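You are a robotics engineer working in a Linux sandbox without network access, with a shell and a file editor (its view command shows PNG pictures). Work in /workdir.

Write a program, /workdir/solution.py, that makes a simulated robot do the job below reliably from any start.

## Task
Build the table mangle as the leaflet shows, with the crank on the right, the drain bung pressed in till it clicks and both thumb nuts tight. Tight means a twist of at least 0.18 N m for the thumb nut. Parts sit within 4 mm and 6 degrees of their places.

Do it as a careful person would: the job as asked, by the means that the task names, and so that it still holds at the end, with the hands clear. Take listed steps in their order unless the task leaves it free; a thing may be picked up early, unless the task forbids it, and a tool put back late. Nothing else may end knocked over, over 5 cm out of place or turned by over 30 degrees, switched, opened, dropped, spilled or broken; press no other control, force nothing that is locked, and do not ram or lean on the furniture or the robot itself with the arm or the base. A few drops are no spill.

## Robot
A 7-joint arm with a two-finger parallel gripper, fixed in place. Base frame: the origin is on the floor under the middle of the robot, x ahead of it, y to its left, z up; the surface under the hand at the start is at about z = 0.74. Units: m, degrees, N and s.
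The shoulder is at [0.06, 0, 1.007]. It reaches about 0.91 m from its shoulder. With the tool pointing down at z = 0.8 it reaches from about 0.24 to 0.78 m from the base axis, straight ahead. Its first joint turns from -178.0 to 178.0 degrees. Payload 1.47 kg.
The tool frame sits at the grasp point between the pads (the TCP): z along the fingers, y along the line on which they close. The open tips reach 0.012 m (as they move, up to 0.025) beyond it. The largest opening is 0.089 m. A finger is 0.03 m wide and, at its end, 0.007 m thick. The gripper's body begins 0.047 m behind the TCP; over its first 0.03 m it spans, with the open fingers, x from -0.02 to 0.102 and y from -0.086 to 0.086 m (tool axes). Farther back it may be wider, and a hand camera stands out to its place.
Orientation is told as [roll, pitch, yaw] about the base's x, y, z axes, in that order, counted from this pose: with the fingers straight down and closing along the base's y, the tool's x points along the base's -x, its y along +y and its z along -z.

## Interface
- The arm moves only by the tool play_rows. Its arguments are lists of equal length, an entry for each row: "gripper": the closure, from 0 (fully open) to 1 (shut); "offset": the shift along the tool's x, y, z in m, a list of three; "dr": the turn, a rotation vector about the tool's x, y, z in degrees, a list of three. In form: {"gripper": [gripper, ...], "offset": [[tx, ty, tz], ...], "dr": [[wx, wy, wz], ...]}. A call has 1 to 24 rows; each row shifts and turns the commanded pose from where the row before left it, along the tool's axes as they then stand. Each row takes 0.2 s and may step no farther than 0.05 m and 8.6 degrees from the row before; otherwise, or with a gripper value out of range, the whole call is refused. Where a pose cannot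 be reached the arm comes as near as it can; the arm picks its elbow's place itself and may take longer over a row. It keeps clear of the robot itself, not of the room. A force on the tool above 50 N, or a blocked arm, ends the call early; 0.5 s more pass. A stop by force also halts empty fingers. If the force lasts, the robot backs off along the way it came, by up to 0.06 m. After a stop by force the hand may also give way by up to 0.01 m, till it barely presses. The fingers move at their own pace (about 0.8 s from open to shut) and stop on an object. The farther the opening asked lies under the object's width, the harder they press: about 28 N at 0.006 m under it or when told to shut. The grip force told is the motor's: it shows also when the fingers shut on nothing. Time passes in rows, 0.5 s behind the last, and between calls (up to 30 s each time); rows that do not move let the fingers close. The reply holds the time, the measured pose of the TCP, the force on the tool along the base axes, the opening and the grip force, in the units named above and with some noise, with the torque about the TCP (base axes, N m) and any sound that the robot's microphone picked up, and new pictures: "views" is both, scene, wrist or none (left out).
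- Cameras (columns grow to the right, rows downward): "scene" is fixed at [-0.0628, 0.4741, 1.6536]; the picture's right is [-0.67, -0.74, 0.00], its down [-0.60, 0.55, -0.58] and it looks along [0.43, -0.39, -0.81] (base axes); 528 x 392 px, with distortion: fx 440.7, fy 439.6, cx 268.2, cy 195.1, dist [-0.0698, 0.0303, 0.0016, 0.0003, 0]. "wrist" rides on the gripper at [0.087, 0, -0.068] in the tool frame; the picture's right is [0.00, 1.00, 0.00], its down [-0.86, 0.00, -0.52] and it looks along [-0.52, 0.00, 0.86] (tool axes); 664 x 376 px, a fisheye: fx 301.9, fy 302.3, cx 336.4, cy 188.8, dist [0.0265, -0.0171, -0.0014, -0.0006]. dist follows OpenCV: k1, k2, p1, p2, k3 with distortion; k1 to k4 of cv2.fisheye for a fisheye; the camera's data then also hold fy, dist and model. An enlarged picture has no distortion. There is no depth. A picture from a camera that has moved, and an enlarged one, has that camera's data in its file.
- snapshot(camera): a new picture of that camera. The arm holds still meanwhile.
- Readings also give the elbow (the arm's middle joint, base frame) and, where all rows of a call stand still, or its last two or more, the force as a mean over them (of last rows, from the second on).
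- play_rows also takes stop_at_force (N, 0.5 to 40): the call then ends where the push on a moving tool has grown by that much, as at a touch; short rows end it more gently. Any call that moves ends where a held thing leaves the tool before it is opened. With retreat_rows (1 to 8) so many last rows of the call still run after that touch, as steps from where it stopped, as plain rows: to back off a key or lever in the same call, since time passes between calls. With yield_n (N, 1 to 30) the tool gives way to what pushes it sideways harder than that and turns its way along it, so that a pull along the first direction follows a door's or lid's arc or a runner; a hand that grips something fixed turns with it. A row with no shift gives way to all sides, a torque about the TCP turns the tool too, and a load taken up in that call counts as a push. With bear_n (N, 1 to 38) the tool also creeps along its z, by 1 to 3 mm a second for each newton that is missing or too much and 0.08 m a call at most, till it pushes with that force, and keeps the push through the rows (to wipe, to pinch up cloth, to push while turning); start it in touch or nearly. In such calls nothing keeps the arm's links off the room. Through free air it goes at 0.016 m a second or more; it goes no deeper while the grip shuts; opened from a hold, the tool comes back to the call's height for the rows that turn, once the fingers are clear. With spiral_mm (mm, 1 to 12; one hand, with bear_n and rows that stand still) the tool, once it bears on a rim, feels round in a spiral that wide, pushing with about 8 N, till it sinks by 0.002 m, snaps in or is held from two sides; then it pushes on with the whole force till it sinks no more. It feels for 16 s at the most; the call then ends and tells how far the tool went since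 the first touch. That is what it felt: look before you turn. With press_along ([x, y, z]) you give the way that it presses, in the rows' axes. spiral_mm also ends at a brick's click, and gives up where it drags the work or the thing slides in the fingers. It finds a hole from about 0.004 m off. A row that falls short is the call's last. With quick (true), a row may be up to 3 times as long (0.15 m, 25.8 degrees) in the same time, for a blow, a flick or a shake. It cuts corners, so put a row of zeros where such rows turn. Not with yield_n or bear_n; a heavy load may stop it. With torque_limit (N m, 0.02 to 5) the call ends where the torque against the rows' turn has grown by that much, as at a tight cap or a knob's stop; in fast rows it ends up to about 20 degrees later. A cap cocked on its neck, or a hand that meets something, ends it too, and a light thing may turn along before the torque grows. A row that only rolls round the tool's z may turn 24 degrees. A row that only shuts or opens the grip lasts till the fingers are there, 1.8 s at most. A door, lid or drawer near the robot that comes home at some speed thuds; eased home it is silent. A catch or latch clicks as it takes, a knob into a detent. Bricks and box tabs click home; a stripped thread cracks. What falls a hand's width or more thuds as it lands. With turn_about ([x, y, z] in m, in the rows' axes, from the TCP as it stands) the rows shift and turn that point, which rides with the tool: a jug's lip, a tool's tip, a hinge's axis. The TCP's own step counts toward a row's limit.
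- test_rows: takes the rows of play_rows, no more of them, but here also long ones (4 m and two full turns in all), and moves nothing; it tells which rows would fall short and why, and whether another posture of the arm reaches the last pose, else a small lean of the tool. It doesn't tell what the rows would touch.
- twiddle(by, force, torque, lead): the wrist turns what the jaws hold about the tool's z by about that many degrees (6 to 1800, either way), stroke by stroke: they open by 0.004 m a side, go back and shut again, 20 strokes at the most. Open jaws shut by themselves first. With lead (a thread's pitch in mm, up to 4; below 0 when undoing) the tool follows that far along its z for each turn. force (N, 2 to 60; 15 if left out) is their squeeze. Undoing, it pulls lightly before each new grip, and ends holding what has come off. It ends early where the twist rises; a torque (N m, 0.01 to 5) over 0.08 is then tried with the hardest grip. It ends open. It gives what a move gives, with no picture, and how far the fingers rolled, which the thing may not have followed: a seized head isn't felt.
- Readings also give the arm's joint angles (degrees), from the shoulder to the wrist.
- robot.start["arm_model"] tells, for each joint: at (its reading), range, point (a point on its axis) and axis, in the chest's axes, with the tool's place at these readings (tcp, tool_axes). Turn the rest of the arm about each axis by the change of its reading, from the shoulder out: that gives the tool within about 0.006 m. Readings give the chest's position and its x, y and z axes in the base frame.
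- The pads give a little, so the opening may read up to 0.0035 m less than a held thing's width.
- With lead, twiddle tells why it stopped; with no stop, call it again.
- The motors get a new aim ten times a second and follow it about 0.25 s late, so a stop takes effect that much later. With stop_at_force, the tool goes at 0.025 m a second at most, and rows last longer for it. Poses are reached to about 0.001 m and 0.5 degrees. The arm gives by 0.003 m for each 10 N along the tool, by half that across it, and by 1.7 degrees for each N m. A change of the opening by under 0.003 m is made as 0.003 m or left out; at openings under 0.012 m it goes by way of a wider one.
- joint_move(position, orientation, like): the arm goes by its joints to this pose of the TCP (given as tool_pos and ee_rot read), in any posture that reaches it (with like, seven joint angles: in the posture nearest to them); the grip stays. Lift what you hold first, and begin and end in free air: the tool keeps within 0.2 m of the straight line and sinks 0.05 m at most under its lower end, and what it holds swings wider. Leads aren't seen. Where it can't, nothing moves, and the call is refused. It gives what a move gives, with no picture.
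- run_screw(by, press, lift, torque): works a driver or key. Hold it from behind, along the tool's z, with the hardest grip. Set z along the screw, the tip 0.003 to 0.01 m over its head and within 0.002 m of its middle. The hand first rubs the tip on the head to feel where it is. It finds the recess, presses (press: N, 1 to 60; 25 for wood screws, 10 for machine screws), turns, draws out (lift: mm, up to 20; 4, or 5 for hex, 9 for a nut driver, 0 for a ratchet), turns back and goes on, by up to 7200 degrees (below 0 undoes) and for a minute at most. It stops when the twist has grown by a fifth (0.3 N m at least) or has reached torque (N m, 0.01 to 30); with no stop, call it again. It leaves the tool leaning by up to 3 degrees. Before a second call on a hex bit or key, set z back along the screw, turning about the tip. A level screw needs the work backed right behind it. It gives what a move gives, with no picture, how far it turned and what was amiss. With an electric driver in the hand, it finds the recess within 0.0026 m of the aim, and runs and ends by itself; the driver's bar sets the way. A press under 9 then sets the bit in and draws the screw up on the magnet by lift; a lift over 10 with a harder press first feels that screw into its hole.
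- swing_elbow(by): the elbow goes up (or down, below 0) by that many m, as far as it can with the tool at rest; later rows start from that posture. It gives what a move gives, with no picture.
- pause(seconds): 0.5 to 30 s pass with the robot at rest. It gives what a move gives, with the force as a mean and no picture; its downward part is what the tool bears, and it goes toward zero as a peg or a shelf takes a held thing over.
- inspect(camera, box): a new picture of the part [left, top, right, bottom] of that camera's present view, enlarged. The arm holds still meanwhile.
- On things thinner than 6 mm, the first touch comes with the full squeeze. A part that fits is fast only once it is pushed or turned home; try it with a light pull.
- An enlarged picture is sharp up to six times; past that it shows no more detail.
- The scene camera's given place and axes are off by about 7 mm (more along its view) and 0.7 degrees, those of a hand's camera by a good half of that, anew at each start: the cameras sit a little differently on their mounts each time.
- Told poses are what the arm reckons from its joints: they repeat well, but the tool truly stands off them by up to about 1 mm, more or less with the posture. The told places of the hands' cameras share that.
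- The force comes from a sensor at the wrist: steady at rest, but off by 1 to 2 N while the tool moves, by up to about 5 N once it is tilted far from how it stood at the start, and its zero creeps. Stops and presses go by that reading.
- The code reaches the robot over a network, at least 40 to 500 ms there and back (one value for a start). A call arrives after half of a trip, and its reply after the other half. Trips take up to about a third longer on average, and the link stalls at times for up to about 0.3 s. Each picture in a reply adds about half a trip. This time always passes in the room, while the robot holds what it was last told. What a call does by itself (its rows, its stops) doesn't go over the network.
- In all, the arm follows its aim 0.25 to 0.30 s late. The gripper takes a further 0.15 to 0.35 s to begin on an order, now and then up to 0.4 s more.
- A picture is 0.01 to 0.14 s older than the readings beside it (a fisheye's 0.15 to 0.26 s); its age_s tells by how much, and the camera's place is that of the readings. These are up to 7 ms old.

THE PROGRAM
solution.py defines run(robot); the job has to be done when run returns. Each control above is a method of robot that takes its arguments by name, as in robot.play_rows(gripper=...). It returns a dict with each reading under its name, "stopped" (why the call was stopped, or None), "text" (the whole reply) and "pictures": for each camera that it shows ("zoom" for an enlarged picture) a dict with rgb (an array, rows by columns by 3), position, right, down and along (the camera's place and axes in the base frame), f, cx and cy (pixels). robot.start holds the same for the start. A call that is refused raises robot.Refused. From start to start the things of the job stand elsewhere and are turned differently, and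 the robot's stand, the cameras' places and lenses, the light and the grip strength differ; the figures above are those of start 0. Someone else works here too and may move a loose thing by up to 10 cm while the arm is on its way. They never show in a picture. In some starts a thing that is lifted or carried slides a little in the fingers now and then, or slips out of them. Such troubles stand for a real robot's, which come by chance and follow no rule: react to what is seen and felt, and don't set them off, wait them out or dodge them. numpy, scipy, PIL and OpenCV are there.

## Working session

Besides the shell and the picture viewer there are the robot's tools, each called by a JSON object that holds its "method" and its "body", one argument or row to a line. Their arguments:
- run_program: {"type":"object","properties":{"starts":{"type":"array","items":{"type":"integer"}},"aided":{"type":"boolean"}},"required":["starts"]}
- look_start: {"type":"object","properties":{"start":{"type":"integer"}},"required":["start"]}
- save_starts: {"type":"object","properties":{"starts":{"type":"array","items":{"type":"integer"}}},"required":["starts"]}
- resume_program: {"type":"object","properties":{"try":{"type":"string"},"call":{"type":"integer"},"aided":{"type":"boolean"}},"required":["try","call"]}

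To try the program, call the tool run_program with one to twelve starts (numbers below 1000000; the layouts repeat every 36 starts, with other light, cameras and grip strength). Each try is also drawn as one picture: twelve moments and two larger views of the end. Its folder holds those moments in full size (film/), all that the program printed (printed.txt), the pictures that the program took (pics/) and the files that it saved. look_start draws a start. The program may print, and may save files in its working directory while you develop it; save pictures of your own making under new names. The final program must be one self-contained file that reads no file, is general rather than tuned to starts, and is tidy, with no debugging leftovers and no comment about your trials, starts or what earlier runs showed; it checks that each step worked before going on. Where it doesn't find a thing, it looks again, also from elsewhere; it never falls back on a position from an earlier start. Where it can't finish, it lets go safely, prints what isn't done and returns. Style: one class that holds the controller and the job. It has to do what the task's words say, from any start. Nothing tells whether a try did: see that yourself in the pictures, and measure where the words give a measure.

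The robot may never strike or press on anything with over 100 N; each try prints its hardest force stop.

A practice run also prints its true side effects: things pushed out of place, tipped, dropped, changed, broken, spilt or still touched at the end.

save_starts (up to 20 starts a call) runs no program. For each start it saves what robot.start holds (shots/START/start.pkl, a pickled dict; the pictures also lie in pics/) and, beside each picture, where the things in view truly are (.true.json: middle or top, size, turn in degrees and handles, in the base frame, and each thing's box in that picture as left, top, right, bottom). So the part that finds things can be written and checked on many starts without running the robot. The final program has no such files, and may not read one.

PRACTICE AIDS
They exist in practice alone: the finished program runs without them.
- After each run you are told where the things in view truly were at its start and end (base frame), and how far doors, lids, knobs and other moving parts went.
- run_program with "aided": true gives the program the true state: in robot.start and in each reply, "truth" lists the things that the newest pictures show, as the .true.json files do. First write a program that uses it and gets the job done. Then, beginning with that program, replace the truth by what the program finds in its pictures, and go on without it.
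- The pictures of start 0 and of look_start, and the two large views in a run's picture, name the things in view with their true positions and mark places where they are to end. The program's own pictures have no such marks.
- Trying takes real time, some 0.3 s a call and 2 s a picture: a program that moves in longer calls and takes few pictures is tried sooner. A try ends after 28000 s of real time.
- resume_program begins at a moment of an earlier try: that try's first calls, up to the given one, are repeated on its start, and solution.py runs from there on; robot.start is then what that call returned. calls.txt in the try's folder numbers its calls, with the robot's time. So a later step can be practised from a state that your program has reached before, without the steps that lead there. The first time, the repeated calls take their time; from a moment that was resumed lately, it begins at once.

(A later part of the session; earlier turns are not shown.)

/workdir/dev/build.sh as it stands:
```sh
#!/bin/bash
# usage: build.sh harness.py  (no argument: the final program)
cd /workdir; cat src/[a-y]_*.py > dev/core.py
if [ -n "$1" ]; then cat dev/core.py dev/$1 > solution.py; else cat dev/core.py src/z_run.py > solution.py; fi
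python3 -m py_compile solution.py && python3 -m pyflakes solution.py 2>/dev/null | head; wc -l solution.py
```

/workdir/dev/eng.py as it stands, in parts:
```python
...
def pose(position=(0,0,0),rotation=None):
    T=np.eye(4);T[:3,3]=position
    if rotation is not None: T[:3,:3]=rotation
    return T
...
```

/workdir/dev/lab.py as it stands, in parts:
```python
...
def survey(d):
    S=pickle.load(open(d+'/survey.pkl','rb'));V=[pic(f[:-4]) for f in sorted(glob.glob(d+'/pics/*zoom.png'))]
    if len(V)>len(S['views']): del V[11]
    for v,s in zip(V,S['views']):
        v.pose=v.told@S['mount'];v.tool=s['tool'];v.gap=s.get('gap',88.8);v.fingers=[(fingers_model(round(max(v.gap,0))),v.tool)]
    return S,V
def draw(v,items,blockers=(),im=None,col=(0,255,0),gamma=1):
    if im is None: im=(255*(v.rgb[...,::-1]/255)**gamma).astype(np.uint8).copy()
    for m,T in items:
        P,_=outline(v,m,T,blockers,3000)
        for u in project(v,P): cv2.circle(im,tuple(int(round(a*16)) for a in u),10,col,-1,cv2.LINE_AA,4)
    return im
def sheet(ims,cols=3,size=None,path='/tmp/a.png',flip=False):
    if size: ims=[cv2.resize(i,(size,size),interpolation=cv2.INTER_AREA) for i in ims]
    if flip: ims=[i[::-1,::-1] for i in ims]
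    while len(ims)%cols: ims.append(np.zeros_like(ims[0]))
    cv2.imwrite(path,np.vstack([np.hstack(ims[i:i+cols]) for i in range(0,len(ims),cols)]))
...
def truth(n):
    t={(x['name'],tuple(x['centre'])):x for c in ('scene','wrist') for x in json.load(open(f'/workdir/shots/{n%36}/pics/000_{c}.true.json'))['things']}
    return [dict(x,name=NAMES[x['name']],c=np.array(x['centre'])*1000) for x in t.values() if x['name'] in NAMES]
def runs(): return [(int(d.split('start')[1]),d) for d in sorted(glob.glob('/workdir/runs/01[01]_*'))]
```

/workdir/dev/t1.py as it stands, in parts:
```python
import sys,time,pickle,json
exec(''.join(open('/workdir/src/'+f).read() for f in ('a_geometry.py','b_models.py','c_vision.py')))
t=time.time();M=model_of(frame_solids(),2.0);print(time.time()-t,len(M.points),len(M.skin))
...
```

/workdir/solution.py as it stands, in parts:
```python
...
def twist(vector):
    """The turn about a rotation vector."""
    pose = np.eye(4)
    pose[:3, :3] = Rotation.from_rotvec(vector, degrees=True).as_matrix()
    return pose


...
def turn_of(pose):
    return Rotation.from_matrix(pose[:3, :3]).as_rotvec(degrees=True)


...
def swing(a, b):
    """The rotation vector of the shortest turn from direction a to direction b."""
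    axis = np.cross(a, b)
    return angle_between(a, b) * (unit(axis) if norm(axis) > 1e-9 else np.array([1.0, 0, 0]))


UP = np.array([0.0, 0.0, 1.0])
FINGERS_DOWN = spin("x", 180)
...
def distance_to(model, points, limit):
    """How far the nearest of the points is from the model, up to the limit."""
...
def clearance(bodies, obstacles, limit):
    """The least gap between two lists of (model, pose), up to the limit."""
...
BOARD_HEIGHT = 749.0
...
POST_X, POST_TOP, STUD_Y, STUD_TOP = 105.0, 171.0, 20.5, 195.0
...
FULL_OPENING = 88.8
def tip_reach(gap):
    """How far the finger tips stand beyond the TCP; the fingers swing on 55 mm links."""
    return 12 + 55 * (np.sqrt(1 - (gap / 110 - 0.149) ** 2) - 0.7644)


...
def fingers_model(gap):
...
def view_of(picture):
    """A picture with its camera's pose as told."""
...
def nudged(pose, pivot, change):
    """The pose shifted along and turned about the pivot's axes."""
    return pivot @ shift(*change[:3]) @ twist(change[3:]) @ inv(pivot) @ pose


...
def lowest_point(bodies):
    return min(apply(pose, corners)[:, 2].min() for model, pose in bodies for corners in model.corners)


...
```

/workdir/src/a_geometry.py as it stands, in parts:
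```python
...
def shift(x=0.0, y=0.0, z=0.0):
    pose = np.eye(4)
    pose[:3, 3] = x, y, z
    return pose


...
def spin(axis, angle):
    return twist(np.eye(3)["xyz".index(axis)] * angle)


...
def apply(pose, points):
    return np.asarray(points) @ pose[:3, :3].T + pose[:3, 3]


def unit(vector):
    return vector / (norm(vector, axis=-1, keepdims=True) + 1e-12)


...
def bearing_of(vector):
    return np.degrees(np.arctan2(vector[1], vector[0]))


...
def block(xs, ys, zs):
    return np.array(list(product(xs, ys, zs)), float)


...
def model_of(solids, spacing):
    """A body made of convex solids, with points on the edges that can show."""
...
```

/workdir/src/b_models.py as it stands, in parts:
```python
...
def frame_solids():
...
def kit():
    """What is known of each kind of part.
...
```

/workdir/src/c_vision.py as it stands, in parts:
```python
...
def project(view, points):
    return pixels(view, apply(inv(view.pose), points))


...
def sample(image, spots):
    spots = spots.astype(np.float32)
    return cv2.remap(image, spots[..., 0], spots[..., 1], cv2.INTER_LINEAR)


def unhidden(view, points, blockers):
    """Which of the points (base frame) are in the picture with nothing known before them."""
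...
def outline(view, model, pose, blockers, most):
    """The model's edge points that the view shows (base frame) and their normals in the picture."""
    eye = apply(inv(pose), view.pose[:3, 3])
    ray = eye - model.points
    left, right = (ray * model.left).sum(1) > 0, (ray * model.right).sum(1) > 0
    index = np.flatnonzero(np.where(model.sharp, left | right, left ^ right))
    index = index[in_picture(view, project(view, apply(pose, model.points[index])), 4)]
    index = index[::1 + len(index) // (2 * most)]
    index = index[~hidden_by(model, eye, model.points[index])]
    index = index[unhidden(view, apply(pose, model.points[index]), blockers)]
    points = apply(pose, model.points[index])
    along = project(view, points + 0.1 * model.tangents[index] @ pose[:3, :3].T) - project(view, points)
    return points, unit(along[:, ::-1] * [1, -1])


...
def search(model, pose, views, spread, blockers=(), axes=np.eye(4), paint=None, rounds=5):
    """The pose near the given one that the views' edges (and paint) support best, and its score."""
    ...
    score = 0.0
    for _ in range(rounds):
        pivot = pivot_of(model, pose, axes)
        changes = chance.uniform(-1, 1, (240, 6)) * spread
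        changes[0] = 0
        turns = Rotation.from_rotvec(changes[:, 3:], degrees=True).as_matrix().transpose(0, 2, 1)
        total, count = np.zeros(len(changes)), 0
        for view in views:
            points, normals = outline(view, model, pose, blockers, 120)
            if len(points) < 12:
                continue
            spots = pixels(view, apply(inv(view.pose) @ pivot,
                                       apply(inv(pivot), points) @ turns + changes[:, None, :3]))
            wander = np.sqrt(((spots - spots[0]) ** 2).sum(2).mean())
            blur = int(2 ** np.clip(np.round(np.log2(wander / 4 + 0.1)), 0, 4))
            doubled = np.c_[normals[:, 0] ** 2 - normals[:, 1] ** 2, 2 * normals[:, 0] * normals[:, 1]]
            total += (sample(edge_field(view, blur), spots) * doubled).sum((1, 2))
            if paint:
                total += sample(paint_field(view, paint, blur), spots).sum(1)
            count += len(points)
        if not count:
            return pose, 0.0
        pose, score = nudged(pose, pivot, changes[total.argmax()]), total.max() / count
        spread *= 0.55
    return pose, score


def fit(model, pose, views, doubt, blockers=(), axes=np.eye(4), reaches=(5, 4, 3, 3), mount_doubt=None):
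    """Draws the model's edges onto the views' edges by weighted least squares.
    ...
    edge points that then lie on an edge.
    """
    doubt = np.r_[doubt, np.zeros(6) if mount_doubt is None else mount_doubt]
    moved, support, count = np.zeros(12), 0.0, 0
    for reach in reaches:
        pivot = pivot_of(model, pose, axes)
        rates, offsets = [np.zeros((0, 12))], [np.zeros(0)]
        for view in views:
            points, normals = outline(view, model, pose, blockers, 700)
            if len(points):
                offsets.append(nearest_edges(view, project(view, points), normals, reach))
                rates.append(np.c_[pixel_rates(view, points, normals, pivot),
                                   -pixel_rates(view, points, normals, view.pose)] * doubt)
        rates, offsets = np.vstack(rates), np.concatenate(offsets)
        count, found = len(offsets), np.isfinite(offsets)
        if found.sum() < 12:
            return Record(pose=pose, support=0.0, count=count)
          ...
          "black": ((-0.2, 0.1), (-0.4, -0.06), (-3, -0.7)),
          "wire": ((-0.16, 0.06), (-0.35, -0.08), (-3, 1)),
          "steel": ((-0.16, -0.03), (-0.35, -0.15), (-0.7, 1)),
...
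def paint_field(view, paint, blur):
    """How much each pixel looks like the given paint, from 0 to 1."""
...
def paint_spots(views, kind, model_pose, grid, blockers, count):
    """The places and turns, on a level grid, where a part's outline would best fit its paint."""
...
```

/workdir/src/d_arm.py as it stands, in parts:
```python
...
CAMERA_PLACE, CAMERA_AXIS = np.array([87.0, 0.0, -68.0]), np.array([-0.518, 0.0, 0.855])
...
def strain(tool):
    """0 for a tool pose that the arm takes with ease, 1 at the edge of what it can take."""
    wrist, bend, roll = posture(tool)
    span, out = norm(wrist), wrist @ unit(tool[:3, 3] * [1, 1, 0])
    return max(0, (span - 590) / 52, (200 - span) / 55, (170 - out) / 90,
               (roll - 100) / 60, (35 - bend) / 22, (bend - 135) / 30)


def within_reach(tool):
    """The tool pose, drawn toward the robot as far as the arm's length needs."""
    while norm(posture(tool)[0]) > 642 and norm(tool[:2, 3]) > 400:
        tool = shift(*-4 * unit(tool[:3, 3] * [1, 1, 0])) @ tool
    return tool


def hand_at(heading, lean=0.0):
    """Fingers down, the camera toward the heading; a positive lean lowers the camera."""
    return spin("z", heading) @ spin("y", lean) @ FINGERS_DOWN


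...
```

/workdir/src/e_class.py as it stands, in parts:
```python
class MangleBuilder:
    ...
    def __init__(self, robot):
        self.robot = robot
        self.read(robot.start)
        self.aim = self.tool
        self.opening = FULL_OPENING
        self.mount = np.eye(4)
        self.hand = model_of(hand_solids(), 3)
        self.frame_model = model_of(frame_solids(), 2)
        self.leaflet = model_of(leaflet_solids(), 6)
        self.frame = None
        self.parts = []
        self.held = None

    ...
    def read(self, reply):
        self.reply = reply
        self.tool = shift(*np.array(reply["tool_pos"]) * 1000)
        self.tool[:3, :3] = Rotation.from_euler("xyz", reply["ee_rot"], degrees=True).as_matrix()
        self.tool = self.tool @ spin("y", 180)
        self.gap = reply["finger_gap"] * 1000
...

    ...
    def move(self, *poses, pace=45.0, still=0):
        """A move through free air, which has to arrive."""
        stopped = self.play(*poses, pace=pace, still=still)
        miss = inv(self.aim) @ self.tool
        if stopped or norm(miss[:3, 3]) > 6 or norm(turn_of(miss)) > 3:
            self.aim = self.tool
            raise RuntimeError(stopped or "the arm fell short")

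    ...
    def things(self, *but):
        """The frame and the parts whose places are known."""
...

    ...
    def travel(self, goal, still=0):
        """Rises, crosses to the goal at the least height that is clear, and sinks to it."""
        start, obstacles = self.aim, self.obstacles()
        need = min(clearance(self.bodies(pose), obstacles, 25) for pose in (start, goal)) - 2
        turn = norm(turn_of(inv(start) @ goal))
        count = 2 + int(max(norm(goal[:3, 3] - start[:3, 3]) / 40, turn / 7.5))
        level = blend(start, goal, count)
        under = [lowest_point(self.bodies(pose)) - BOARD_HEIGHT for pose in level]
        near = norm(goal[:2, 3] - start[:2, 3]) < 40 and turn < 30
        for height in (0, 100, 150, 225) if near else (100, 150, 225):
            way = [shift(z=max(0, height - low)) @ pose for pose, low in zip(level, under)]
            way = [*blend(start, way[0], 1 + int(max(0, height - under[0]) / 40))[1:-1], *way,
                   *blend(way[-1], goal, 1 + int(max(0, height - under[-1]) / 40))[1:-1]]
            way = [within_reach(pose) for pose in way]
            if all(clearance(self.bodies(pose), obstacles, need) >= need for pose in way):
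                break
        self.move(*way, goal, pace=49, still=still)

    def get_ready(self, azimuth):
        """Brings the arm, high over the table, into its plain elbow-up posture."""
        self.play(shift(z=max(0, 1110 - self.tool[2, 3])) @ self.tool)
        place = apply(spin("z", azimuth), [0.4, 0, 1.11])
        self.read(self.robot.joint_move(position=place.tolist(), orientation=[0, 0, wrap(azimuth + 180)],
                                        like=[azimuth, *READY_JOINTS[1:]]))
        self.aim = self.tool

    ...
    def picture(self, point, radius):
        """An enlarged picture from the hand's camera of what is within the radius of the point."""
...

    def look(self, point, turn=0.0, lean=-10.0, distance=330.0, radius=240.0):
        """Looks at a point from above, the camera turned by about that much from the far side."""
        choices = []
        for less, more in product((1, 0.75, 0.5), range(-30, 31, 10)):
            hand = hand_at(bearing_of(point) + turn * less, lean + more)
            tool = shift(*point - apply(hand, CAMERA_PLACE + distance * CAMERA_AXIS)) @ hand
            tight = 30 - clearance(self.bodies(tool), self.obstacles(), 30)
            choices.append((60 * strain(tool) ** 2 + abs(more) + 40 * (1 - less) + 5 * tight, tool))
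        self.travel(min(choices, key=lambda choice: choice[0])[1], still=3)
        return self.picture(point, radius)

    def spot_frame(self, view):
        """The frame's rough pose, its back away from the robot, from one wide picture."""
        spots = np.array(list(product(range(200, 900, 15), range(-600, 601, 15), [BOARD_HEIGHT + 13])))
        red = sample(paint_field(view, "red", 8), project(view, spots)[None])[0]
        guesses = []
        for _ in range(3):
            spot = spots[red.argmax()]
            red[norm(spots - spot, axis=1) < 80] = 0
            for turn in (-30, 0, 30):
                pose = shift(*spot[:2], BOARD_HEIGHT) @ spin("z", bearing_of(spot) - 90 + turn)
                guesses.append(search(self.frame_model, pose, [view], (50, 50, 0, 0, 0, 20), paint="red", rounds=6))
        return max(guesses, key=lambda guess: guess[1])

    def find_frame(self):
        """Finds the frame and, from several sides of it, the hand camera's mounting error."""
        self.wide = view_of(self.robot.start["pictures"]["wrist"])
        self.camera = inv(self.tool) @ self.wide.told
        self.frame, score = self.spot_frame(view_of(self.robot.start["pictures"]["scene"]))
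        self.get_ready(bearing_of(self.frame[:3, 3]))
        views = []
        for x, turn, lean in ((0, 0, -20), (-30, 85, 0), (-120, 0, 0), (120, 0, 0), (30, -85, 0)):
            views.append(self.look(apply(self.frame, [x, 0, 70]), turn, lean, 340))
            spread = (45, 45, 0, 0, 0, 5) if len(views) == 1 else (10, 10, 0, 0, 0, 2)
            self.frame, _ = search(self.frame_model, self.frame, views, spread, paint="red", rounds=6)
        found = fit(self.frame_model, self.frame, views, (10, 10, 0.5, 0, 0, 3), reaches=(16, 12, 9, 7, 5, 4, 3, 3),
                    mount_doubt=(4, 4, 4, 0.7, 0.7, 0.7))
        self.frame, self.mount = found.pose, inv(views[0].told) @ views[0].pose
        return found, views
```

```bash
cd /workdir/src && python3 - <<'EOF'
s=open('c_vision.py').read()
s=s.replace('''    """The model's edge points that the view shows (base frame) and their normals in the picture."""''','''    """The edge points that the view shows (base frame), their outward normals in the picture,
    and which of them lie on the model's rim."""''')
s=s.replace('''    along = project(view, points + 0.1 * model.tangents[index] @ pose[:3, :3].T) - project(view, points)
    return points, unit(along[:, ::-1] * [1, -1])''','''    along, outward = (project(view, points + 0.1 * way[index] @ pose[:3, :3].T) - project(view, points)
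                      for way in (model.tangents, model.left + model.right))
    normals = unit(along[:, ::-1] * [1, -1])
    normals[(normals * outward).sum(1) < 0] *= -1
    return points, normals, (left ^ right)[index]''')
s=s.replace("points, normals = outline(view, model, pose, blockers, 120)","points, normals, rim = outline(view, model, pose, blockers, 120)")
s=s.replace("points, normals = outline(view, model, pose, blockers, 700)","points, normals, _ = outline(view, model, pose, blockers, 700)")
s=s.replace('''                total += sample(paint_field(view, paint, blur), spots).sum(1)
''','''                field, step = paint_field(view, paint, blur), (1 + blur) * normals * rim[:, None]
                total += (sample(field, spots - step) - 0.7 * sample(field, spots + step)).sum(1)
''')
s=s.replace('"wire": ((-0.16, 0.06), (-0.35, -0.08), (-3, 1))','"wire": ((-0.14, 0.06), (-0.35, -0.07), (-3, 1))')
open('c_vision.py','w').write(s)
EOF
cd /workdir/dev; sed -i 's/P,_=outline/P,_,_=outline/' lab.py
cat > t4.py <<'EOF'
from lab import *
K=kit();FM=model_of(frame_solids(),2)
def turns_for(kind,rest,turn):
    if not kind.small: return [turn,turn+180] if kind.period==360 else [turn]
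    if abs(rest[2,2])>0.9: return range(0,kind.period or 1,30)
    return range(0,360,30)
def detect(views,F):
    grid=apply(F,np.dstack([*np.meshgrid(np.arange(-399,400,3.),np.arange(-144,187,3.)),np.zeros((111,267))]))
    out=[];bl=[(FM,F)]
    for name in ('bar','pan','plain roller','crank roller','guard','block','nut','bearing','bung','spring'):
        kind=K[name];got=0
        rests=kind.rests[:2] if kind.name in('bung','crank roller') else kind.rests[:1]
        mid=apply(rests[0],kind.model.middle)[2]
        for spot,turn in paint_spots(views,kind,rests[0],grid+[0,0,mid],bl,kind.count+(5 if kind.small else 1)):
            vs=sorted(views,key=lambda v:-unhidden(v,spot+block((-9,9),(-9,9),[0]),bl).sum()+norm(project(v,spot)/v.size-0.5))[:3]
            G=[]
            for rest in rests:
                for t in turns_for(kind,rest,turn):
                    ax=spin('z',bearing_of(F[:3,0])+t);T=shift(spot[0],spot[1],F[2,3]+kind.slack[0]/2)@ax@rest
                    sp=(7,7,0,0,0,18) if kind.small else (35 if 'crank' in kind.name else 15,15,kind.slack[0]/2,*kind.slack[1:],7)
                    G.append((*search(kind.model,T,vs,sp,bl,ax,kind.paint,rounds=3 if kind.small else 7),ax))
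            R=[]
            for T,sc,ax in sorted(G,key=lambda g:-g[1])[:2]:
                T,sc=search(kind.model,T,vs,(2,2,0,0,0,5) if kind.small else (4,3,kind.slack[0]/2,*np.array(kind.slack[1:])/2,1),bl,ax,kind.paint,rounds=3)
                R.append((fit(kind.model,T,vs,(3,3,0.3+kind.slack[0],*kind.slack[1:],5),bl,ax,reaches=(7,5,4,3,3)),sc))
            r,sc=max(R,key=lambda r:r[0].support)
            out.append((kind,r.pose,sc,r.support))
            if r.support>0.68 and kind.name!='spring' or r.support>0.7:
                bl.append((kind.model,r.pose));got+=1
                if got==kind.count: break
    return out
if __name__=='__main__':
  for n,d in runs():
    S,V=survey(d);V=V[:9]if '011' in d else V[:8];V=V[:-3]+V[-1:]+[V[-3]];t=time.time();out=detect(V,S['frame']);tr=truth(n);line=[];hit=set()
    for kind,T,sc,su in out:
        c=apply(T,kind.model.middle);m=[(norm(x['c']-c),i) for i,x in enumerate(tr) if x['name']==kind.name];e,i=min(m)
        if e<8: hit.add(i)
        line.append(f"{'' if e<8 else '!'}{kind.name[:3]} {sc:.2f}/{su:.2f}"+(f" e{e:.0f}" if 2.5<e<30 else ''))
    print(n,round(time.time()-t),'MISS',[x['name'] for i,x in enumerate(tr) if i not in hit],' '.join(line))
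    if n in(9,33): sheet([draw(V[i],[(k.model,T) for k,T,sc,su in out if su>0.5],[(FM,S['frame'])]) for i in (5,-1,-2)],3,path=f'/tmp/c{n}.png',flip=True)
EOF
python3 t4.py
```

```text
16 14 MISS ['spring'] bar 1.18/0.76 pan 0.77/0.84 pla 0.76/0.88 cra 0.75/0.84 gua 1.28/0.82 e3 blo 0.93/0.85 blo 0.88/0.87 !nut 0.82/0.68 !nut 0.61/0.51 nut 1.28/0.92 nut 1.14/0.90 bea 1.03/0.85 bea 0.99/0.85 bun 0.88/0.85 e4 !spr 0.57/0.53 !spr 0.58/0.54 !spr 0.54/0.39 !spr 0.44/0.53 !spr 0.42/0.40 spr 0.87/0.74 !spr 0.32/0.31
32 13 MISS [] bar 1.23/0.86 pan 0.79/0.82 pla 0.80/0.88 cra 0.83/0.83 gua 1.27/0.75 e5 blo 0.77/0.85 blo 0.87/0.89 !nut 0.65/0.47 nut 1.31/0.92 nut 1.32/0.91 bea 1.06/0.84 bea 0.95/0.86 bun 0.85/0.91 !spr 0.57/0.39 !spr 0.54/0.58 !spr 0.41/0.50 !spr 0.37/0.47 spr 0.86/0.78 spr 0.95/0.79
10 14 MISS [] bar 1.29/0.95 pan 0.91/0.76 pla 0.90/0.90 cra 0.84/0.83 gua 1.31/0.86 e4 blo 0.90/0.86 blo 0.95/0.87 !nut 0.72/0.53 !nut 0.71/0.50 nut 1.27/0.94 nut 1.28/0.91 bea 1.07/0.88 bea 1.00/0.86 bun 0.90/0.79 !spr 0.49/0.42 !spr 0.50/0.43 spr 0.96/0.71 spr 1.07/0.84
11 15 MISS [] bar 1.26/0.91 pan 0.89/0.71 pla 0.80/0.88 cra 0.86/0.81 gua 1.19/0.83 blo 0.96/0.86 blo 0.87/0.79 !nut 0.76/0.55 nut 1.33/0.88 nut 1.30/0.88 bea 1.03/0.87 bea 0.95/0.85 !bun 0.35/0.51 bun 1.06/0.88 !spr 0.57/0.40 spr 1.04/0.72 !spr 0.46/0.49 spr 1.10/0.84
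28 15 MISS [] bar 1.42/0.95 pan 0.87/0.75 pla 0.72/0.88 cra 0.87/0.82 gua 1.28/0.89 blo 0.81/0.84 blo 0.79/0.89 nut 1.35/0.90 !nut 0.79/0.56 !nut 0.60/0.47 nut 1.11/0.94 bea 0.98/0.81 bea 1.01/0.82 bun 0.77/0.84 e3 !spr 0.63/0.42 !spr 0.56/0.47 !spr 0.35/0.48 !spr 0.54/0.55 spr 0.94/0.77 spr 0.90/0.72
3 14 MISS [] bar 1.31/0.94 pan 0.90/0.84 pla 0.82/0.88 cra 0.86/0.80 gua 1.31/0.87 e4 blo 0.81/0.85 blo 0.83/0.83 !nut 0.73/0.53 nut 1.31/0.94 !nut 0.74/0.50 nut 1.29/0.91 bea 1.01/0.87 bea 1.07/0.86 bun 0.86/0.84 !spr 0.55/0.44 !spr 0.47/0.29 spr 1.02/0.78 !spr 0.32/0.50 spr 0.97/0.78
33 14 MISS [] bar 1.29/0.91 pan 0.87/0.60 !pan 0.51/0.48 pla 0.79/0.85 cra 0.83/0.74 gua 1.32/0.83 e5 blo 0.84/0.85 blo 0.86/0.84 nut 1.32/0.85 nut 1.32/0.79 bea 0.96/0.82 bea 0.96/0.80 bun 0.83/0.84 !spr 0.48/0.40 spr 0.99/0.78 spr 0.95/0.75
8 14 MISS [] bar 1.30/0.94 pan 0.91/0.71 pla 0.83/0.88 cra 0.85/0.84 gua 1.34/0.86 e5 blo 0.87/0.84 blo 0.94/0.83 !nut 0.72/0.46 !nut 0.68/0.45 nut 1.31/0.89 nut 1.31/0.87 bea 1.09/0.85 bea 0.96/0.81 bun 1.11/0.88 !spr 0.59/0.47 spr 0.95/0.78 spr 1.05/0.78
9 14 MISS [] bar 1.33/0.81 pan 0.93/0.72 pla 0.76/0.85 cra 0.83/0.73 gua 1.31/0.76 e3 blo 0.73/0.78 blo 0.68/0.75 nut 1.35/0.82 nut 1.32/0.79 bea 0.94/0.78 bea 0.91/0.77 bun 0.74/0.75 !spr 0.60/0.32 !spr 0.49/0.54 !spr 0.52/0.45 !spr 0.38/0.43 spr 0.95/0.53 spr 0.89/0.69 !spr 0.34/0.27
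```

```bash
cd /workdir/src
python3 - <<'EOF'
s=open('e_class.py').read()
s=s[:s.index('    def look(self')]
s=s.replace("        self.frame = None\n","        self.kinds = kit()\n        self.frame = None\n")
s=s.replace('''        start, obstacles = self.aim, self.obstacles()
''','''        self.aim = start = self.tool
        obstacles = self.obstacles()
''')
s=s.replace('''    def get_ready(''','''    def settle(self, goal, tolerance=0.35):
        """Brings the measured pose onto the goal. Each try comes in anew, which frees the joints' friction."""
        self.move(goal, pace=20, still=2)
        aside = shift(*2 * unit(np.cross(UP, goal[:3, 3])) + 3 * UP)
        for _ in range(5):
            miss = inv(self.tool) @ goal
            if norm(goal[:2, 3] - self.tool[:2, 3]) < tolerance and norm(miss[:3, 3]) < 1 and norm(turn_of(miss)) < 0.3:
                return
            aim = self.aim @ shift(*0.7 * miss[:3, 3]) @ twist(0.7 * turn_of(miss))
            self.move(aside @ aim, aside @ aim, aim, still=2)

    def sink(self, depth, force=5.0, pace=4.0):
        """Goes straight down till it has gone the depth or meets the force; gives the depth left."""
        start = self.tool[2, 3]
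        stopped = self.play(shift(z=-depth) @ self.aim, pace=pace, stop_at_force=force)
        self.check_load(stopped)
        return depth - (start - self.tool[2, 3]) if stopped else 0.0

    def rise(self, height):
        self.move(within_reach(shift(z=height) @ self.aim), pace=15)

    def set_opening(self, opening):
        self.opening = float(np.clip(opening, 0, FULL_OPENING))
        self.play(self.aim)
        self.play(still=2)

    def check_load(self, stopped):
        """Notes a part that has left the fingers."""
        if self.held and self.gap < self.held.width - 4:
            part, self.held = self.held, None
            self.forget(part)
            raise RuntimeError(f"the {part.kind.name} slipped out of the fingers")

    def get_ready(''')
s=s.replace('''        miss = inv(self.aim) @ self.tool
        if stopped or''','''        self.check_load(stopped)
        miss = inv(self.aim) @ self.tool
        if stopped or''')
s+='''    def look(self, point, turn=0.0, lean=-10.0, distance=330.0, radius=240.0):
        """Looks at a point from above, the camera turned by about that much from the far side."""
        choices = []
        for less, more, farther in product((1, 0.75, 0.5), range(-30, 31, 10), (0, 40, 80)):
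            hand = hand_at(bearing_of(point) + turn * less, lean + more)
            tool = shift(*point - apply(hand, CAMERA_PLACE + (distance + farther) * CAMERA_AXIS)) @ hand
            choices.append((60 * strain(tool) ** 4 + abs(more) + 40 * (1 - less) + farther / 3, tool))
        for _, tool in sorted(choices, key=lambda choice: choice[0]):
            if clearance(self.bodies(tool), self.obstacles(), 25) >= 25:
                self.travel(tool, still=3)
                return self.picture(point, radius)
        raise RuntimeError("there is no room to look from")

    def spot_frame(self, view):
        """The frame's rough pose, its back away from the robot, from one wide picture."""
        spots = np.array(list(product(range(200, 900, 15), range(-600, 601, 15), [BOARD_HEIGHT + 13])))
        red = sample(paint_field(view, "red", 8), project(view, spots)[None])[0]
        guesses = []
        for _ in range(3):
            spot = spots[red.argmax()]
            red[norm(spots - spot, axis=1) < 80] = 0
            for turn in (-30, 0, 30):
                pose = shift(*spot[:2], BOARD_HEIGHT) @ spin("z", bearing_of(spot) - 90 + turn)
                guesses.append(search(self.frame_model, pose, [view], (50, 50, 0, 0, 0, 20), paint="red", rounds=6))
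        return max(guesses, key=lambda guess: guess[1])

    def find_frame(self):
        """Finds the frame and, from several sides of it, the hand camera's mounting error."""
        self.wide = view_of(self.robot.start["pictures"]["wrist"])
        self.camera = inv(self.tool) @ self.wide.told
        self.frame, score = self.spot_frame(view_of(self.robot.start["pictures"]["scene"]))
        self.get_ready(bearing_of(self.frame[:3, 3]))
        views = []
        for x, turn, lean in ((0, 0, -20), (-30, 85, 0), (-120, 0, 0), (120, 0, 0), (30, -85, 0)):
            views.append(self.look(apply(self.frame, [x, 0, 70]), turn, lean, 340))
            spread = (45, 45, 0, 0, 0, 5) if len(views) == 1 else (10, 10, 0, 0, 0, 2)
            self.frame, _ = search(self.frame_model, self.frame, views, spread, paint="red", rounds=6)
        found = fit(self.frame_model, self.frame, views, (10, 10, 0.5, 0, 0, 3),
                    reaches=(16, 12, 9, 7, 5, 4, 3, 3), mount_doubt=(4, 4, 8, 0.7, 0.7, 0.7))
        self.frame, self.mount = found.pose, inv(views[0].told) @ views[0].pose
        return views

    # ------------------------------------------------------------ keeping track of the parts

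    def forget(self, part):
        self.parts = [other for other in self.parts if other is not part]

    def missing(self, kind):
        return kind.count - sum(part.kind is kind for part in self.parts)

    def match(self, kind, spot, turn, rests, views):
        """The best way to lay a kind of part over what the views show at a spot."""
        blockers = self.things()
        views = sorted(views, key=lambda view: norm(project(view, spot) / view.size - 0.5)
                       - unhidden(view, spot + block((-9, 9), (-9, 9), [10]), blockers).sum())[:3]
        rise, roll, pitch = kind.slack
        spread = (7, 7, 0, 0, 0, 18) if kind.small else (35, 15, rise / 2, roll, pitch, 7)
        guesses = []
        for rest in rests:
            period = kind.period if abs(rest[2, 2]) > 0.9 else 360
            for more in range(0, period or 1, 30 if kind.small else 180):
                axes = spin("z", bearing_of(self.frame[:3, 0]) + turn + more)
                pose = shift(*spot + rise / 2 * UP) @ axes @ rest
                guesses.append(search(kind.model, pose, views, spread, blockers, axes, kind.paint,
                                      rounds=3 if kind.small else 7))
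        guesses.sort(key=lambda guess: -guess[1])
        return max((self.sight(kind, pose, views, blockers, 2 if kind.small else 4) for pose, _ in guesses[:3]),
                   key=lambda found: found.merit)

    def sight(self, kind, pose, views, blockers, doubt):
        """Measures a resting part that is within about the doubt (mm) of a pose."""
        rise, roll, pitch = kind.slack
        axes = spin("z", bearing_of(pose[:3, 0]))
        turn = np.degrees(0.8 * doubt / kind.model.radius)
        pose, score = search(kind.model, pose, views, (doubt, doubt, rise / 2, roll / 2, pitch / 2, turn),
                             blockers, axes, kind.paint, rounds=4)
        found = fit(kind.model, pose, views, (doubt, doubt, 0.4 + rise, roll, pitch, turn), blockers, axes)
        found.merit = score * found.support
        return found

    def take_stock(self, views, kinds, fallen=False):
        """Adds the missing parts of these kinds that the views show; fallen ones may lie any way up."""
        margin = 90 if fallen else 0
        xs, ys = np.arange(-400.0 - margin, 401 + margin, 3), np.arange(-145.0 - margin / 2, 186 + margin, 3)
        grid = apply(self.frame, np.dstack([*np.meshgrid(xs, ys), np.zeros((len(ys), len(xs)))]))
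        for kind in sorted(kinds, key=lambda kind: -kind.size.prod()):
            if self.missing(kind):
                rests = kind.rests if fallen or kind.name == "bung" else kind.rests[:1]
                height = apply(rests[0], kind.model.middle)[2] * UP
                spots = paint_spots(views, kind, rests[0], grid + height, self.things(), 10 if kind.small else 2)
                finds = []
                for spot, turn in spots:
                    if sum(found.merit > 0.65 for found in finds) < self.missing(kind):
                        finds.append(self.match(kind, spot - height, turn, rests, views))
                for found in sorted(finds, key=lambda found: -found.merit):
                    free = clearance([(kind.model, found.pose)], self.things(), 1) > -2.5
                    if found.merit > 0.42 and free and self.missing(kind):
                        self.parts.append(Record(kind=kind, pose=found.pose, placed=False))

    def find_parts(self, kinds, views=()):
        """Looks over the board, from one side after another, till no part of these kinds is missing."""
        views = list(views)
        for sweep, (turn, lean) in enumerate(((0, -10), (70, -10), (-70, -10), (0, -30), (100, 5), (-100, 5))):
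            for x in (-270, 0, 270):
                if not any(self.missing(kind) for kind in kinds):
                    return
                views.append(self.look(apply(self.frame, [x, 20, 10]), turn, lean))
            self.take_stock(views[-8:], kinds, fallen=sweep > 0)

    def review(self, view):
        """Checks the loose parts that the view shows against it, and finds those that were moved."""
        for part in [part for part in self.parts if not part.placed]:
            middle = apply(part.pose, part.kind.model.middle)
            if unhidden(view, middle + block((-12, 12), (-12, 12), [0]), self.things(part)).all():
                found = self.sight(part.kind, part.pose, [view], self.things(part), 2)
                if found.merit < 0.3:
                    self.forget(part)
                    self.take_stock([view], [part.kind])

    # ------------------------------------------------------------ choosing grips

    def room(self, tool, gap, part, pose):
        """The least gap round the hand, and under it, on its way down to a part at a pose."""
        others = self.obstacles(part)
        bodies = [(self.hand, tool), (fingers_model(round(gap)), tool)]
        under = lowest_point(bodies) - lowest_point([(part.kind.model, pose)])
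        if pose[2, 3] - BOARD_HEIGHT < 12 and under < 1:
            return 0
        room = clearance(bodies[:1], [(part.kind.model, pose)], 10)
        for rise in (0, 15, 40, 80):
            room = clearance([(model, shift(z=rise) @ tool) for model, _ in bodies], others, room)
            if room < 0:
                break
        return room

    def best_way(self, part, poses, grip, most_lift=0.0):
        """Of these equal poses of a part, the one where the hand holds it with the least trouble.

        The part may stay up to most_lift above the pose if the hand has no room lower down.
        """
        best = Record(cost=np.inf)
        efforts = [10 * max(strain(shift(z=rise) @ pose @ grip.pose) for rise in (0, 40)) ** 4 for pose in poses]
        for effort, pose in sorted(zip(efforts, poses), key=lambda pair: pair[0]):
            for lift in np.arange(0, most_lift + 0.1, 2 if most_lift > 20 else 0.5):
                cost = effort + 4 * lift / max(most_lift, 1)
                if effort > 12 or cost >= best.cost:
                    break
                raised = shift(z=lift) @ pose
                room = self.room(raised @ grip.pose, grip.width + 2 * grip.play, part, raised)
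                if room >= min(2, 0.8 + most_lift / 40) and cost + 8 / room < best.cost:
                    best = Record(cost=cost + 8 / room, pose=pose, lift=lift)
        return best

    def plan(self, parts, seat, grips, most_lift=0.0):
        """The part, the grip and the ways to take it up and to seat it that cost least."""
        best = Record(cost=np.inf)
        for grip in sorted(grips, key=lambda grip: grip.cost):
            takes = [(self.best_way(part, twins(part.kind, part.pose), grip), part)
                     for part in parts if grip.cost < best.cost]
            take, part = min(takes, key=lambda pair: pair[0].cost, default=(best, None))
            if grip.cost + take.cost < best.cost:
                put = self.best_way(part, twins(part.kind, self.frame @ seat), grip, most_lift)
                if grip.cost + take.cost + put.cost < best.cost:
                    best = Record(cost=grip.cost + take.cost + put.cost, part=part, grip=grip, take=take.pose,
                                  seat=inv(self.frame) @ put.pose, lift=put.lift)
        return best if np.isfinite(best.cost) else None

    def plan_move(self, part):
        """A way to put a part on a free spot of the board, a quarter turn nearer upright if it lies."""
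        kind, pose = part.kind, part.pose
        middle, axis = apply(pose, kind.model.middle), pose[:3, 2]
        upright = axis[2] > 0.9 or not kind.small
        if abs(axis[2]) < 0.7:
            headings = [bearing_of(axis), bearing_of(-axis)]
        else:
            headings = bearing_of(pose[:3, 0]) + np.arange(0, 360, 90 if kind.period else 30)
        ways = []
        for heading, lean in product(headings, (0, 15, -15) if upright else (35, -55, 0, 15, -15)):
            tip = {35: -90, -55: 90}.get(lean, 0)
            hand = hand_at(heading, lean)
            turned = twist(tip * hand[:3, 1] * -1) @ pose
            width = np.ptp(apply(inv(hand) @ pose, np.vstack(kind.model.corners))[:, 1])
            if width > FULL_OPENING - 2 or tip and turned[2, 2] < axis[2] + 0.5:
                continue
            for back, up in product((0, 3, 6), (-4, -1, 2)):
                at = middle + up * UP + back * (twist(tip * hand[:3, 1])[:3, 2] - UP * (tip == 0))
                grip = grip_of(at, heading, lean, width, 3, cost=(back + up) / 3 + (0 if tip or upright else 30))
                grip.pose = inv(pose) @ grip.pose
                rest = shift(*-apply(turned, kind.model.middle)[:2],
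                             -lowest_point([(kind.model, turned)])) @ turned
                if lowest_point([(fingers_model(round(width)), rest @ grip.pose)]) > 1:
                    ways.append((grip.cost + self.best_way(part, [pose], grip).cost, grip, rest))
        spots = apply(self.frame, block(range(-360, 361, 30), range(-110, 151, 30), [0]))
        reach = kind.model.radius + 35
        spots = [spot for spot in spots if all(
            distance_to(model, apply(inv(at), [spot + 5 * UP]), reach) >= reach for model, at in self.obstacles(part))]
        spots.sort(key=lambda spot: norm(spot - middle) / 3 + abs(norm(spot[:2]) - 480))
        for cost, grip, rest in sorted(ways, key=lambda way: way[0])[:6]:
            poses = [shift(*spot) @ spin("z", turn) @ rest for spot in spots[:25] for turn in range(0, 360, 30)]
            put = self.best_way(part, poses, grip) if np.isfinite(cost) else None
            if put and np.isfinite(put.cost):
                return Record(part=part, grip=grip, take=pose, put=put.pose)
        raise RuntimeError(f"the hand has no room to take the {kind.name}")

    # ------------------------------------------------------------ taking and putting

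    def pick(self, plan):
        """Takes the planned part, after a last look at it from just above."""
        part, grip, kind = plan.part, plan.grip, plan.part.kind
        self.opening = min(grip.width + 2 * grip.play, FULL_OPENING)
        top = -lowest_point([(kind.model, FINGERS_DOWN @ plan.take)])
        depth = top - lowest_point([(fingers_model(round(grip.width)), plan.take @ grip.pose)])
        self.travel(within_reach(shift(z=depth + 35) @ plan.take @ grip.pose), still=3)
        view = self.picture(apply(plan.take, kind.model.middle), kind.model.radius + 14)
        found = self.sight(kind, plan.take, [view], self.things(part), 3)
        if found.merit < 0.25:
            self.forget(part)
            raise RuntimeError(f"the {kind.name} is not where it was")
        part.pose = found.pose
        self.settle(shift(z=depth + 4) @ part.pose @ grip.pose, 0.4 if grip.play < 3 else 0.8)
        if self.sink(self.tool[2, 3] - (part.pose @ grip.pose)[2, 3]) > 2:
            self.rise(depth + 20)
            self.forget(part)
            raise RuntimeError(f"the fingers met something at the {kind.name}")
        self.set_opening(grip.width - 8)
        if not -4 < self.gap - grip.width < 2.5:
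            self.let_go(grip.width + 2 * grip.play, depth + 20)
            self.forget(part)
            raise RuntimeError(f"the fingers missed the {kind.name}")
        part.width, part.in_hand = self.gap, inv(self.tool) @ part.pose
        part.in_hand = self.squared(part, grip)
        self.held = part
        self.rise(30)

    def squared(self, part, grip):
        """The part's pose in the hand once the pads have centred and squared it."""
        across = (part.in_hand @ grip.pose)[:3, 1]
        pivot = shift(*apply(part.in_hand @ grip.pose, [0, 0, tip_reach(grip.width)]))
        pose = nudged(part.in_hand, pivot, [0, 0, 0, *swing(across, np.array([0.0, 1, 0]))])
        return shift(y=-pivot[1, 3]) @ pose

    def check_hold(self, view):
        """Measures where the held part sits in the hand; it may have slid."""
        part, kind = self.held, self.held.kind
        pose, blockers = self.tool @ part.in_hand, self.things()
        doubt = (1.5, 0.4, 1.5, 0.4, 3, 0.4)
        found = fit(kind.model, pose, [view], doubt, blockers, self.tool, reaches=(10, 7, 5, 4, 3))
        slid, _ = search(kind.model, pose, [view], (5, 0.5, 6, 0, 12 if kind.small else 5, 0), blockers,
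                         self.tool, kind.paint, rounds=7)
        slid = fit(kind.model, slid, [view], doubt, blockers, self.tool)
        if slid.support > found.support + 0.08:
            found = slid
        if found.support > 0.4:
            part.in_hand = inv(self.tool) @ found.pose
        return found

    def check_frame(self, view):
        """Measures the frame anew; it stands loose on the board."""
        blockers = [(part.kind.model, self.tool @ part.in_hand if part is self.held else part.pose)
                    for part in self.parts]
        found = fit(self.frame_model, self.frame, [view], (1, 1, 0.4, 0, 0, 0.1), blockers, self.frame,
                    reaches=(9, 7, 5, 4, 3))
        if found.support > 0.45:
            for part in self.parts:
                if part.placed:
                    part.pose = found.pose @ inv(self.frame) @ part.pose
            self.frame = found.pose
        return found

    def let_go(self, opening, rise):
        if self.held:
            self.held.pose = self.tool @ self.held.in_hand
        self.held = None
        self.set_opening(opening)
        self.rise(rise)

    def move_aside(self, part):
        """Puts a part where, and the way up that, the hand can take it better."""
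        plan = self.plan_move(part)
        self.pick(plan)
        self.travel(shift(z=25) @ plan.put @ inv(part.in_hand), still=3)
        self.check_hold(self.picture(apply(self.tool @ part.in_hand, part.kind.model.middle),
                                     part.kind.model.radius + 14))
        self.settle(shift(z=6) @ plan.put @ inv(part.in_hand), 1.0)
        self.sink(9, force=3, pace=1)
        self.let_go(plan.grip.width + 12, 45)
        part.pose = plan.put

    def fetch(self, name, seat, grips, most_lift=0.0):
        """Finds a loose part of that name and takes it in a grip that suits the seat."""
        kind = self.kinds[name]
        for _ in range(6):
            self.find_parts([kind] if not self.loose(kind) else [])
            if not self.loose(kind):
                raise RuntimeError(f"the {name} was not found")
            self.review(self.look(np.mean([apply(part.pose, kind.model.middle) for part in self.loose(kind)], axis=0)))
            ready = [part for part in self.loose(kind) if part.pose[2, 2] > 0.9]
            plan = self.plan(ready, seat, grips, most_lift)
            if plan:
                self.pick(plan)
                return plan
            if self.loose(kind):
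                self.move_aside(self.loose(kind)[0])
        raise RuntimeError(f"the {name} could not be taken")

    def loose(self, kind):
        return [part for part in self.parts if part.kind is kind and not part.placed]

    def insert(self, plan, entry, force=6.0, slack=1.5):
        """Lowers the held part to its seat, which it first can touch from the entry height over it."""
        part = plan.part
        self.travel(within_reach(shift(z=entry + 14) @ self.frame @ plan.seat @ inv(part.in_hand)), still=3)
        for aside in ((0, 0), (0, 0), (1, 0), (-1, 0), (0, 1), (0, -1)):
            middle = apply(self.tool @ part.in_hand, part.kind.model.middle)
            view = self.picture(middle - 10 * UP, part.kind.model.radius + 30)
            self.check_hold(view)
            self.check_frame(view)
            goal = self.frame @ shift(*aside) @ plan.seat @ inv(part.in_hand)
            self.settle(shift(z=entry + 3) @ goal)
            beyond = 0.0 if plan.lift else 2.5
            if self.sink(self.tool[2, 3] - goal[2, 3] - plan.lift + beyond, force) < beyond + slack:
                return
            self.move(shift(z=goal[2, 3] + entry + 14 - self.aim[2, 3]) @ self.aim, pace=10, still=3)
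        raise RuntimeError(f"the {part.kind.name} does not go in")

    def release(self, plan, rise):
        """Leaves the held part at its seat and draws the hand up."""
        self.let_go(plan.grip.width + 2 * plan.grip.play, rise)
        plan.part.pose, plan.part.placed = self.frame @ plan.seat, True

'''
open('e_class.py','w').write(s)
s=open('d_arm.py').read()
s+='''
def grip_of(at, heading, lean, width, play, cost=0.0):
    """A way to hold a part: the middle of the finger tips at a point, opening by play a side."""
    pose = shift(*at) @ hand_at(heading, lean) @ shift(z=-tip_reach(width))
    return Record(pose=pose, width=width, play=play, cost=cost + abs(lean) / 5)


def twins(kind, pose):
    """The poses that a part's symmetry makes equal to this one."""
    return [pose @ spin("z", turn) for turn in range(0, 360, kind.period or 15)]

'''
open('d_arm.py','w').write(s)
EOF
cat > f_job.py <<'EOF'
    # ------------------------------------------------------------ the leaflet's steps

    def fit_pan(self):
        grips = [grip_of((x * ahead, 0, 7), heading, lean, 86, 1.4, abs(x + 26) / 5)
                 for (heading, ahead), x, lean in product(((0, 1), (180, -1)), (-26, -32), (0, -10, 10))]
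        plan = self.fetch("pan", shift(z=13), grips)
        self.insert(plan, entry=POST_TOP - 13)
        self.release(plan, 40)

    def fit_bung(self):
        pan = next(part for part in self.parts if part.kind.name == "pan")
        hole = inv(self.frame) @ pan.pose @ shift(55, -28, 3.5)
        grips = [grip_of((x, 0, 20.5), 0, lean, 17, 3, abs(x) / 5) for x, lean in product((0, 5, 9), (0, 8, 14, -8))]
        plan = self.fetch("bung", hole @ shift(z=-4), grips, most_lift=4)
        self.insert(plan, entry=4)
        self.release(plan, 25)

    def fit_bearing(self, side):
        grips = [grip_of((0, y, 16), 90, lean, 25, play, abs(y) / 8 + 4 - play)
                 for y, lean, play in product((0, -6, 6), (0, -10, 10, -20, 20), (4, 2.5))]
        plan = self.fetch("bearing", shift(side * POST_X, 0, 50), grips, most_lift=64)
        self.insert(plan, entry=POST_TOP - 50)
        self.release(plan, 100)

    def fit_roller(self, name, seat):
        grips = [grip_of((x * ahead, 0, -10), heading, lean, 44, 5, abs(x + 26) / 10)
                 for (heading, ahead), x, lean in product(((0, 1), (180, -1)), (-26, -15, 0), (0, -10, 10))]
        for grip in grips:
            grip.pose = inv(seat) @ shift(*seat[:3, 3]) @ grip.pose
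        plan = self.fetch(name, seat, grips)
        self.insert(plan, entry=POST_TOP + 15 - seat[2, 3])
        self.release(plan, 60)

    def fit_block(self, side):
        grips = [grip_of((0, y, 14), 90, lean, 25, play, abs(y) / 4 + 4 - play)
                 for y, lean, play in product((0, -6, 6), (0, -10, 10, -20, 20), (4, 2.5))]
        plan = self.fetch("block", shift(side * POST_X, 0, 124), grips, most_lift=4)
        self.insert(plan, entry=POST_TOP - 124)
        self.release(plan, 60)

    def fit_spring(self, side):
        grips = [grip_of((x, 0, 16.5), 0, lean, 15.6, 3, abs(x) / 4) for x, lean in product((0, -4, 4), (0, -8, 8))]
        plan = self.fetch("spring", shift(side * POST_X, 0, 148), grips, most_lift=10)
        self.insert(plan, entry=POST_TOP - 148)
        self.release(plan, 40)

    def fit_bar(self):
        grips = [grip_of((x, 0, 2), 0, lean, 56, 5, abs(x) / 10) for x, lean in product((0, 20, -20), (0, -10, 10))]
        plan = self.fetch("bar", shift(z=POST_TOP), grips)
        self.insert(plan, entry=STUD_TOP - POST_TOP)
        self.release(plan, 40)

    def fit_nut(self, side):
        grips = [grip_of((0, 0, 6), 0, lean, 29.5, play, 4 - play) for lean, play in product((0, -10, 10), (4, 2.5))]
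        plan = self.fetch("nut", shift(side * POST_X, side * STUD_Y, STUD_TOP - 2), grips)
        self.insert(plan, entry=2)
        for _ in range(4):
            self.read(self.robot.twiddle(by=1800, force=15, torque=0.26, lead=1.0))
            print(self.reply["text"])
        self.aim = self.tool
        self.release(plan, 40)

    def fit_guard(self):
        grips = [grip_of((x, 0, 52), 0, lean, 5, 4, abs(x) / 15) for x, lean in product((0, 25, -25), (0, -10, 10))]
        plan = self.fetch("guard", shift(0, 58, 32) @ spin("x", -10), grips, most_lift=3)
        self.insert(plan, entry=9)
        self.release(plan, 20)

    def steps(self):
        return [("the drip pan", self.fit_pan, ()),
                ("the drain bung", self.fit_bung, ()),
                ("the left bearing", self.fit_bearing, (-1,)),
                ("the right bearing", self.fit_bearing, (1,)),
                ("the crank roller", self.fit_roller, ("crank roller", shift(z=69) @ spin("x", -20))),
                ("the plain roller", self.fit_roller, ("plain roller", shift(z=113))),
                ("the left pressure block", self.fit_block, (-1,)),
                ("the right pressure block", self.fit_block, (1,)),
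                ("the left spring", self.fit_spring, (-1,)),
                ("the right spring", self.fit_spring, (1,)),
                ("the top bar", self.fit_bar, ()),
                ("the left thumb nut", self.fit_nut, (-1,)),
                ("the right thumb nut", self.fit_nut, (1,)),
                ("the splash guard", self.fit_guard, ())]

EOF
cat > /workdir/dev/h_log.py <<'EOF'

import pickle, time, traceback
def fmt(T): return '[%s | %s]'%(' '.join('%.1f'%x for x in T[:3,3]),' '.join('%.1f'%x for x in turn_of(T)))
class Dev(MangleBuilder):
    npic=0
    def log(self,*a): print('%5.0f'%self.reply['time'],*a)
    def F(self,T): return fmt(inv(self.frame)@T)
    def picture(self,point,radius):
        v=super().picture(point,radius); self.npic+=1; v.n=self.npic
        self.shots.append(dict(n=self.npic,pose=v.pose,tool=self.tool,gap=self.gap,frame=self.frame,held=self.held and (self.held.kind.name,self.held.in_hand),parts=[(p.kind.name,p.pose,p.placed) for p in self.parts if p is not self.held]))
        return v
    def play(self,*a,**k):
        s=super().play(*a,**k)
        t=self.reply['text']
        extra=[l for l in t.split('\n') if l.split(':')[0] not in ('time','tool_pos','ee_rot','ft_force','torque','finger_gap','grip_force','joint angles','elbow','chest position','chest axes','mean force',"joints allow a turn about the tool's z of") and 'as much as was asked' not in l]
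        if extra: self.log('   ROBOT',' / '.join(extra)[:300])
        return s
    def sink(self,depth,*a,**k):
        r=super().sink(depth,*a,**k); self.log('   sink %.1f left %.1f'%(depth,r),'F',self.force,self.held and self.F(self.tool@self.held.in_hand) or ''); return r
    def settle(self,goal,*a):
        t=self.reply['time'];super().settle(goal,*a)
        if norm(goal[:2,3]-self.tool[:2,3])>0.5: self.log('   settle',(goal[:3,3]-self.tool[:3,3]).round(1),round(self.reply['time']-t))
    def plan(self,*a,**k):
        t=time.time();p=super().plan(*a,**k)
        self.log('  plan',p and ('cost %.1f lift %.1f take %s grip %s'%(p.cost,p.lift,self.F(p.take),fmt(p.grip.pose))),'%.1fs'%(time.time()-t)); return p
    def plan_move(self,part):
        t=time.time();p=super().plan_move(part); self.log('  move aside',self.F(p.take),'->',self.F(p.put),'grip',fmt(p.grip.pose),'%.1fs'%(time.time()-t)); return p
    def pick(self,plan):
        super().pick(plan); self.log('  picked pic',self.npic,'moved',fmt(inv(plan.take)@plan.part.pose),'gap %.1f'%self.gap,'F',self.force,'J',[round(j) for j in self.reply['joint angles']])
    def check_hold(self,view):
        h=self.held.in_hand;f=super().check_hold(view);m=shift(*self.held.kind.model.middle)
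        d=inv(self.tool)@f.pose
        self.log('   hold pic',view.n,'%.2f'%f.support,f.count,((d@m)[:3,3]-(h@m)[:3,3]).round(1),turn_of(d@inv(h)).round(1)); return f
    def check_frame(self,view):
        F=self.frame;f=super().check_frame(view); self.log('   frame %.2f'%f.support,f.count,fmt(inv(F)@f.pose)); return f
    def forget(self,part):
        self.log('  FORGET',part.kind.name,self.F(part.pose),'pic',self.npic); super().forget(part)
    def take_stock(self,views,kinds,fallen=False):
        t=time.time();n=len(self.parts);super().take_stock(views,kinds,fallen)
        self.log('  stock',fallen,[p.kind.name+self.F(p.pose) for p in self.parts[n:]] if n else len(self.parts),'missing',[k.name for k in kinds if self.missing(k)],'%.1fs'%(time.time()-t))
def run(robot):
    b=Dev(robot); b.shots=[]; t=time.time()
    try:
        views=b.find_frame(); b.log('frame',fmt(b.frame),'mount',fmt(b.mount))
        b.find_parts(list(b.kinds.values()),views)
        for name,step,args in b.steps():
            b.log('==',name,'real %.0f'%(time.time()-t)); step(*args)
        b.look(apply(b.frame,[0,0,90]),0,20,330)
    except Exception: traceback.print_exc(file=__import__('sys').stdout)
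    pickle.dump(b.shots,open('shots.pkl','wb'))
EOF
/workdir/dev/build.sh h_log.py
```

```text
1240 solution.py
```

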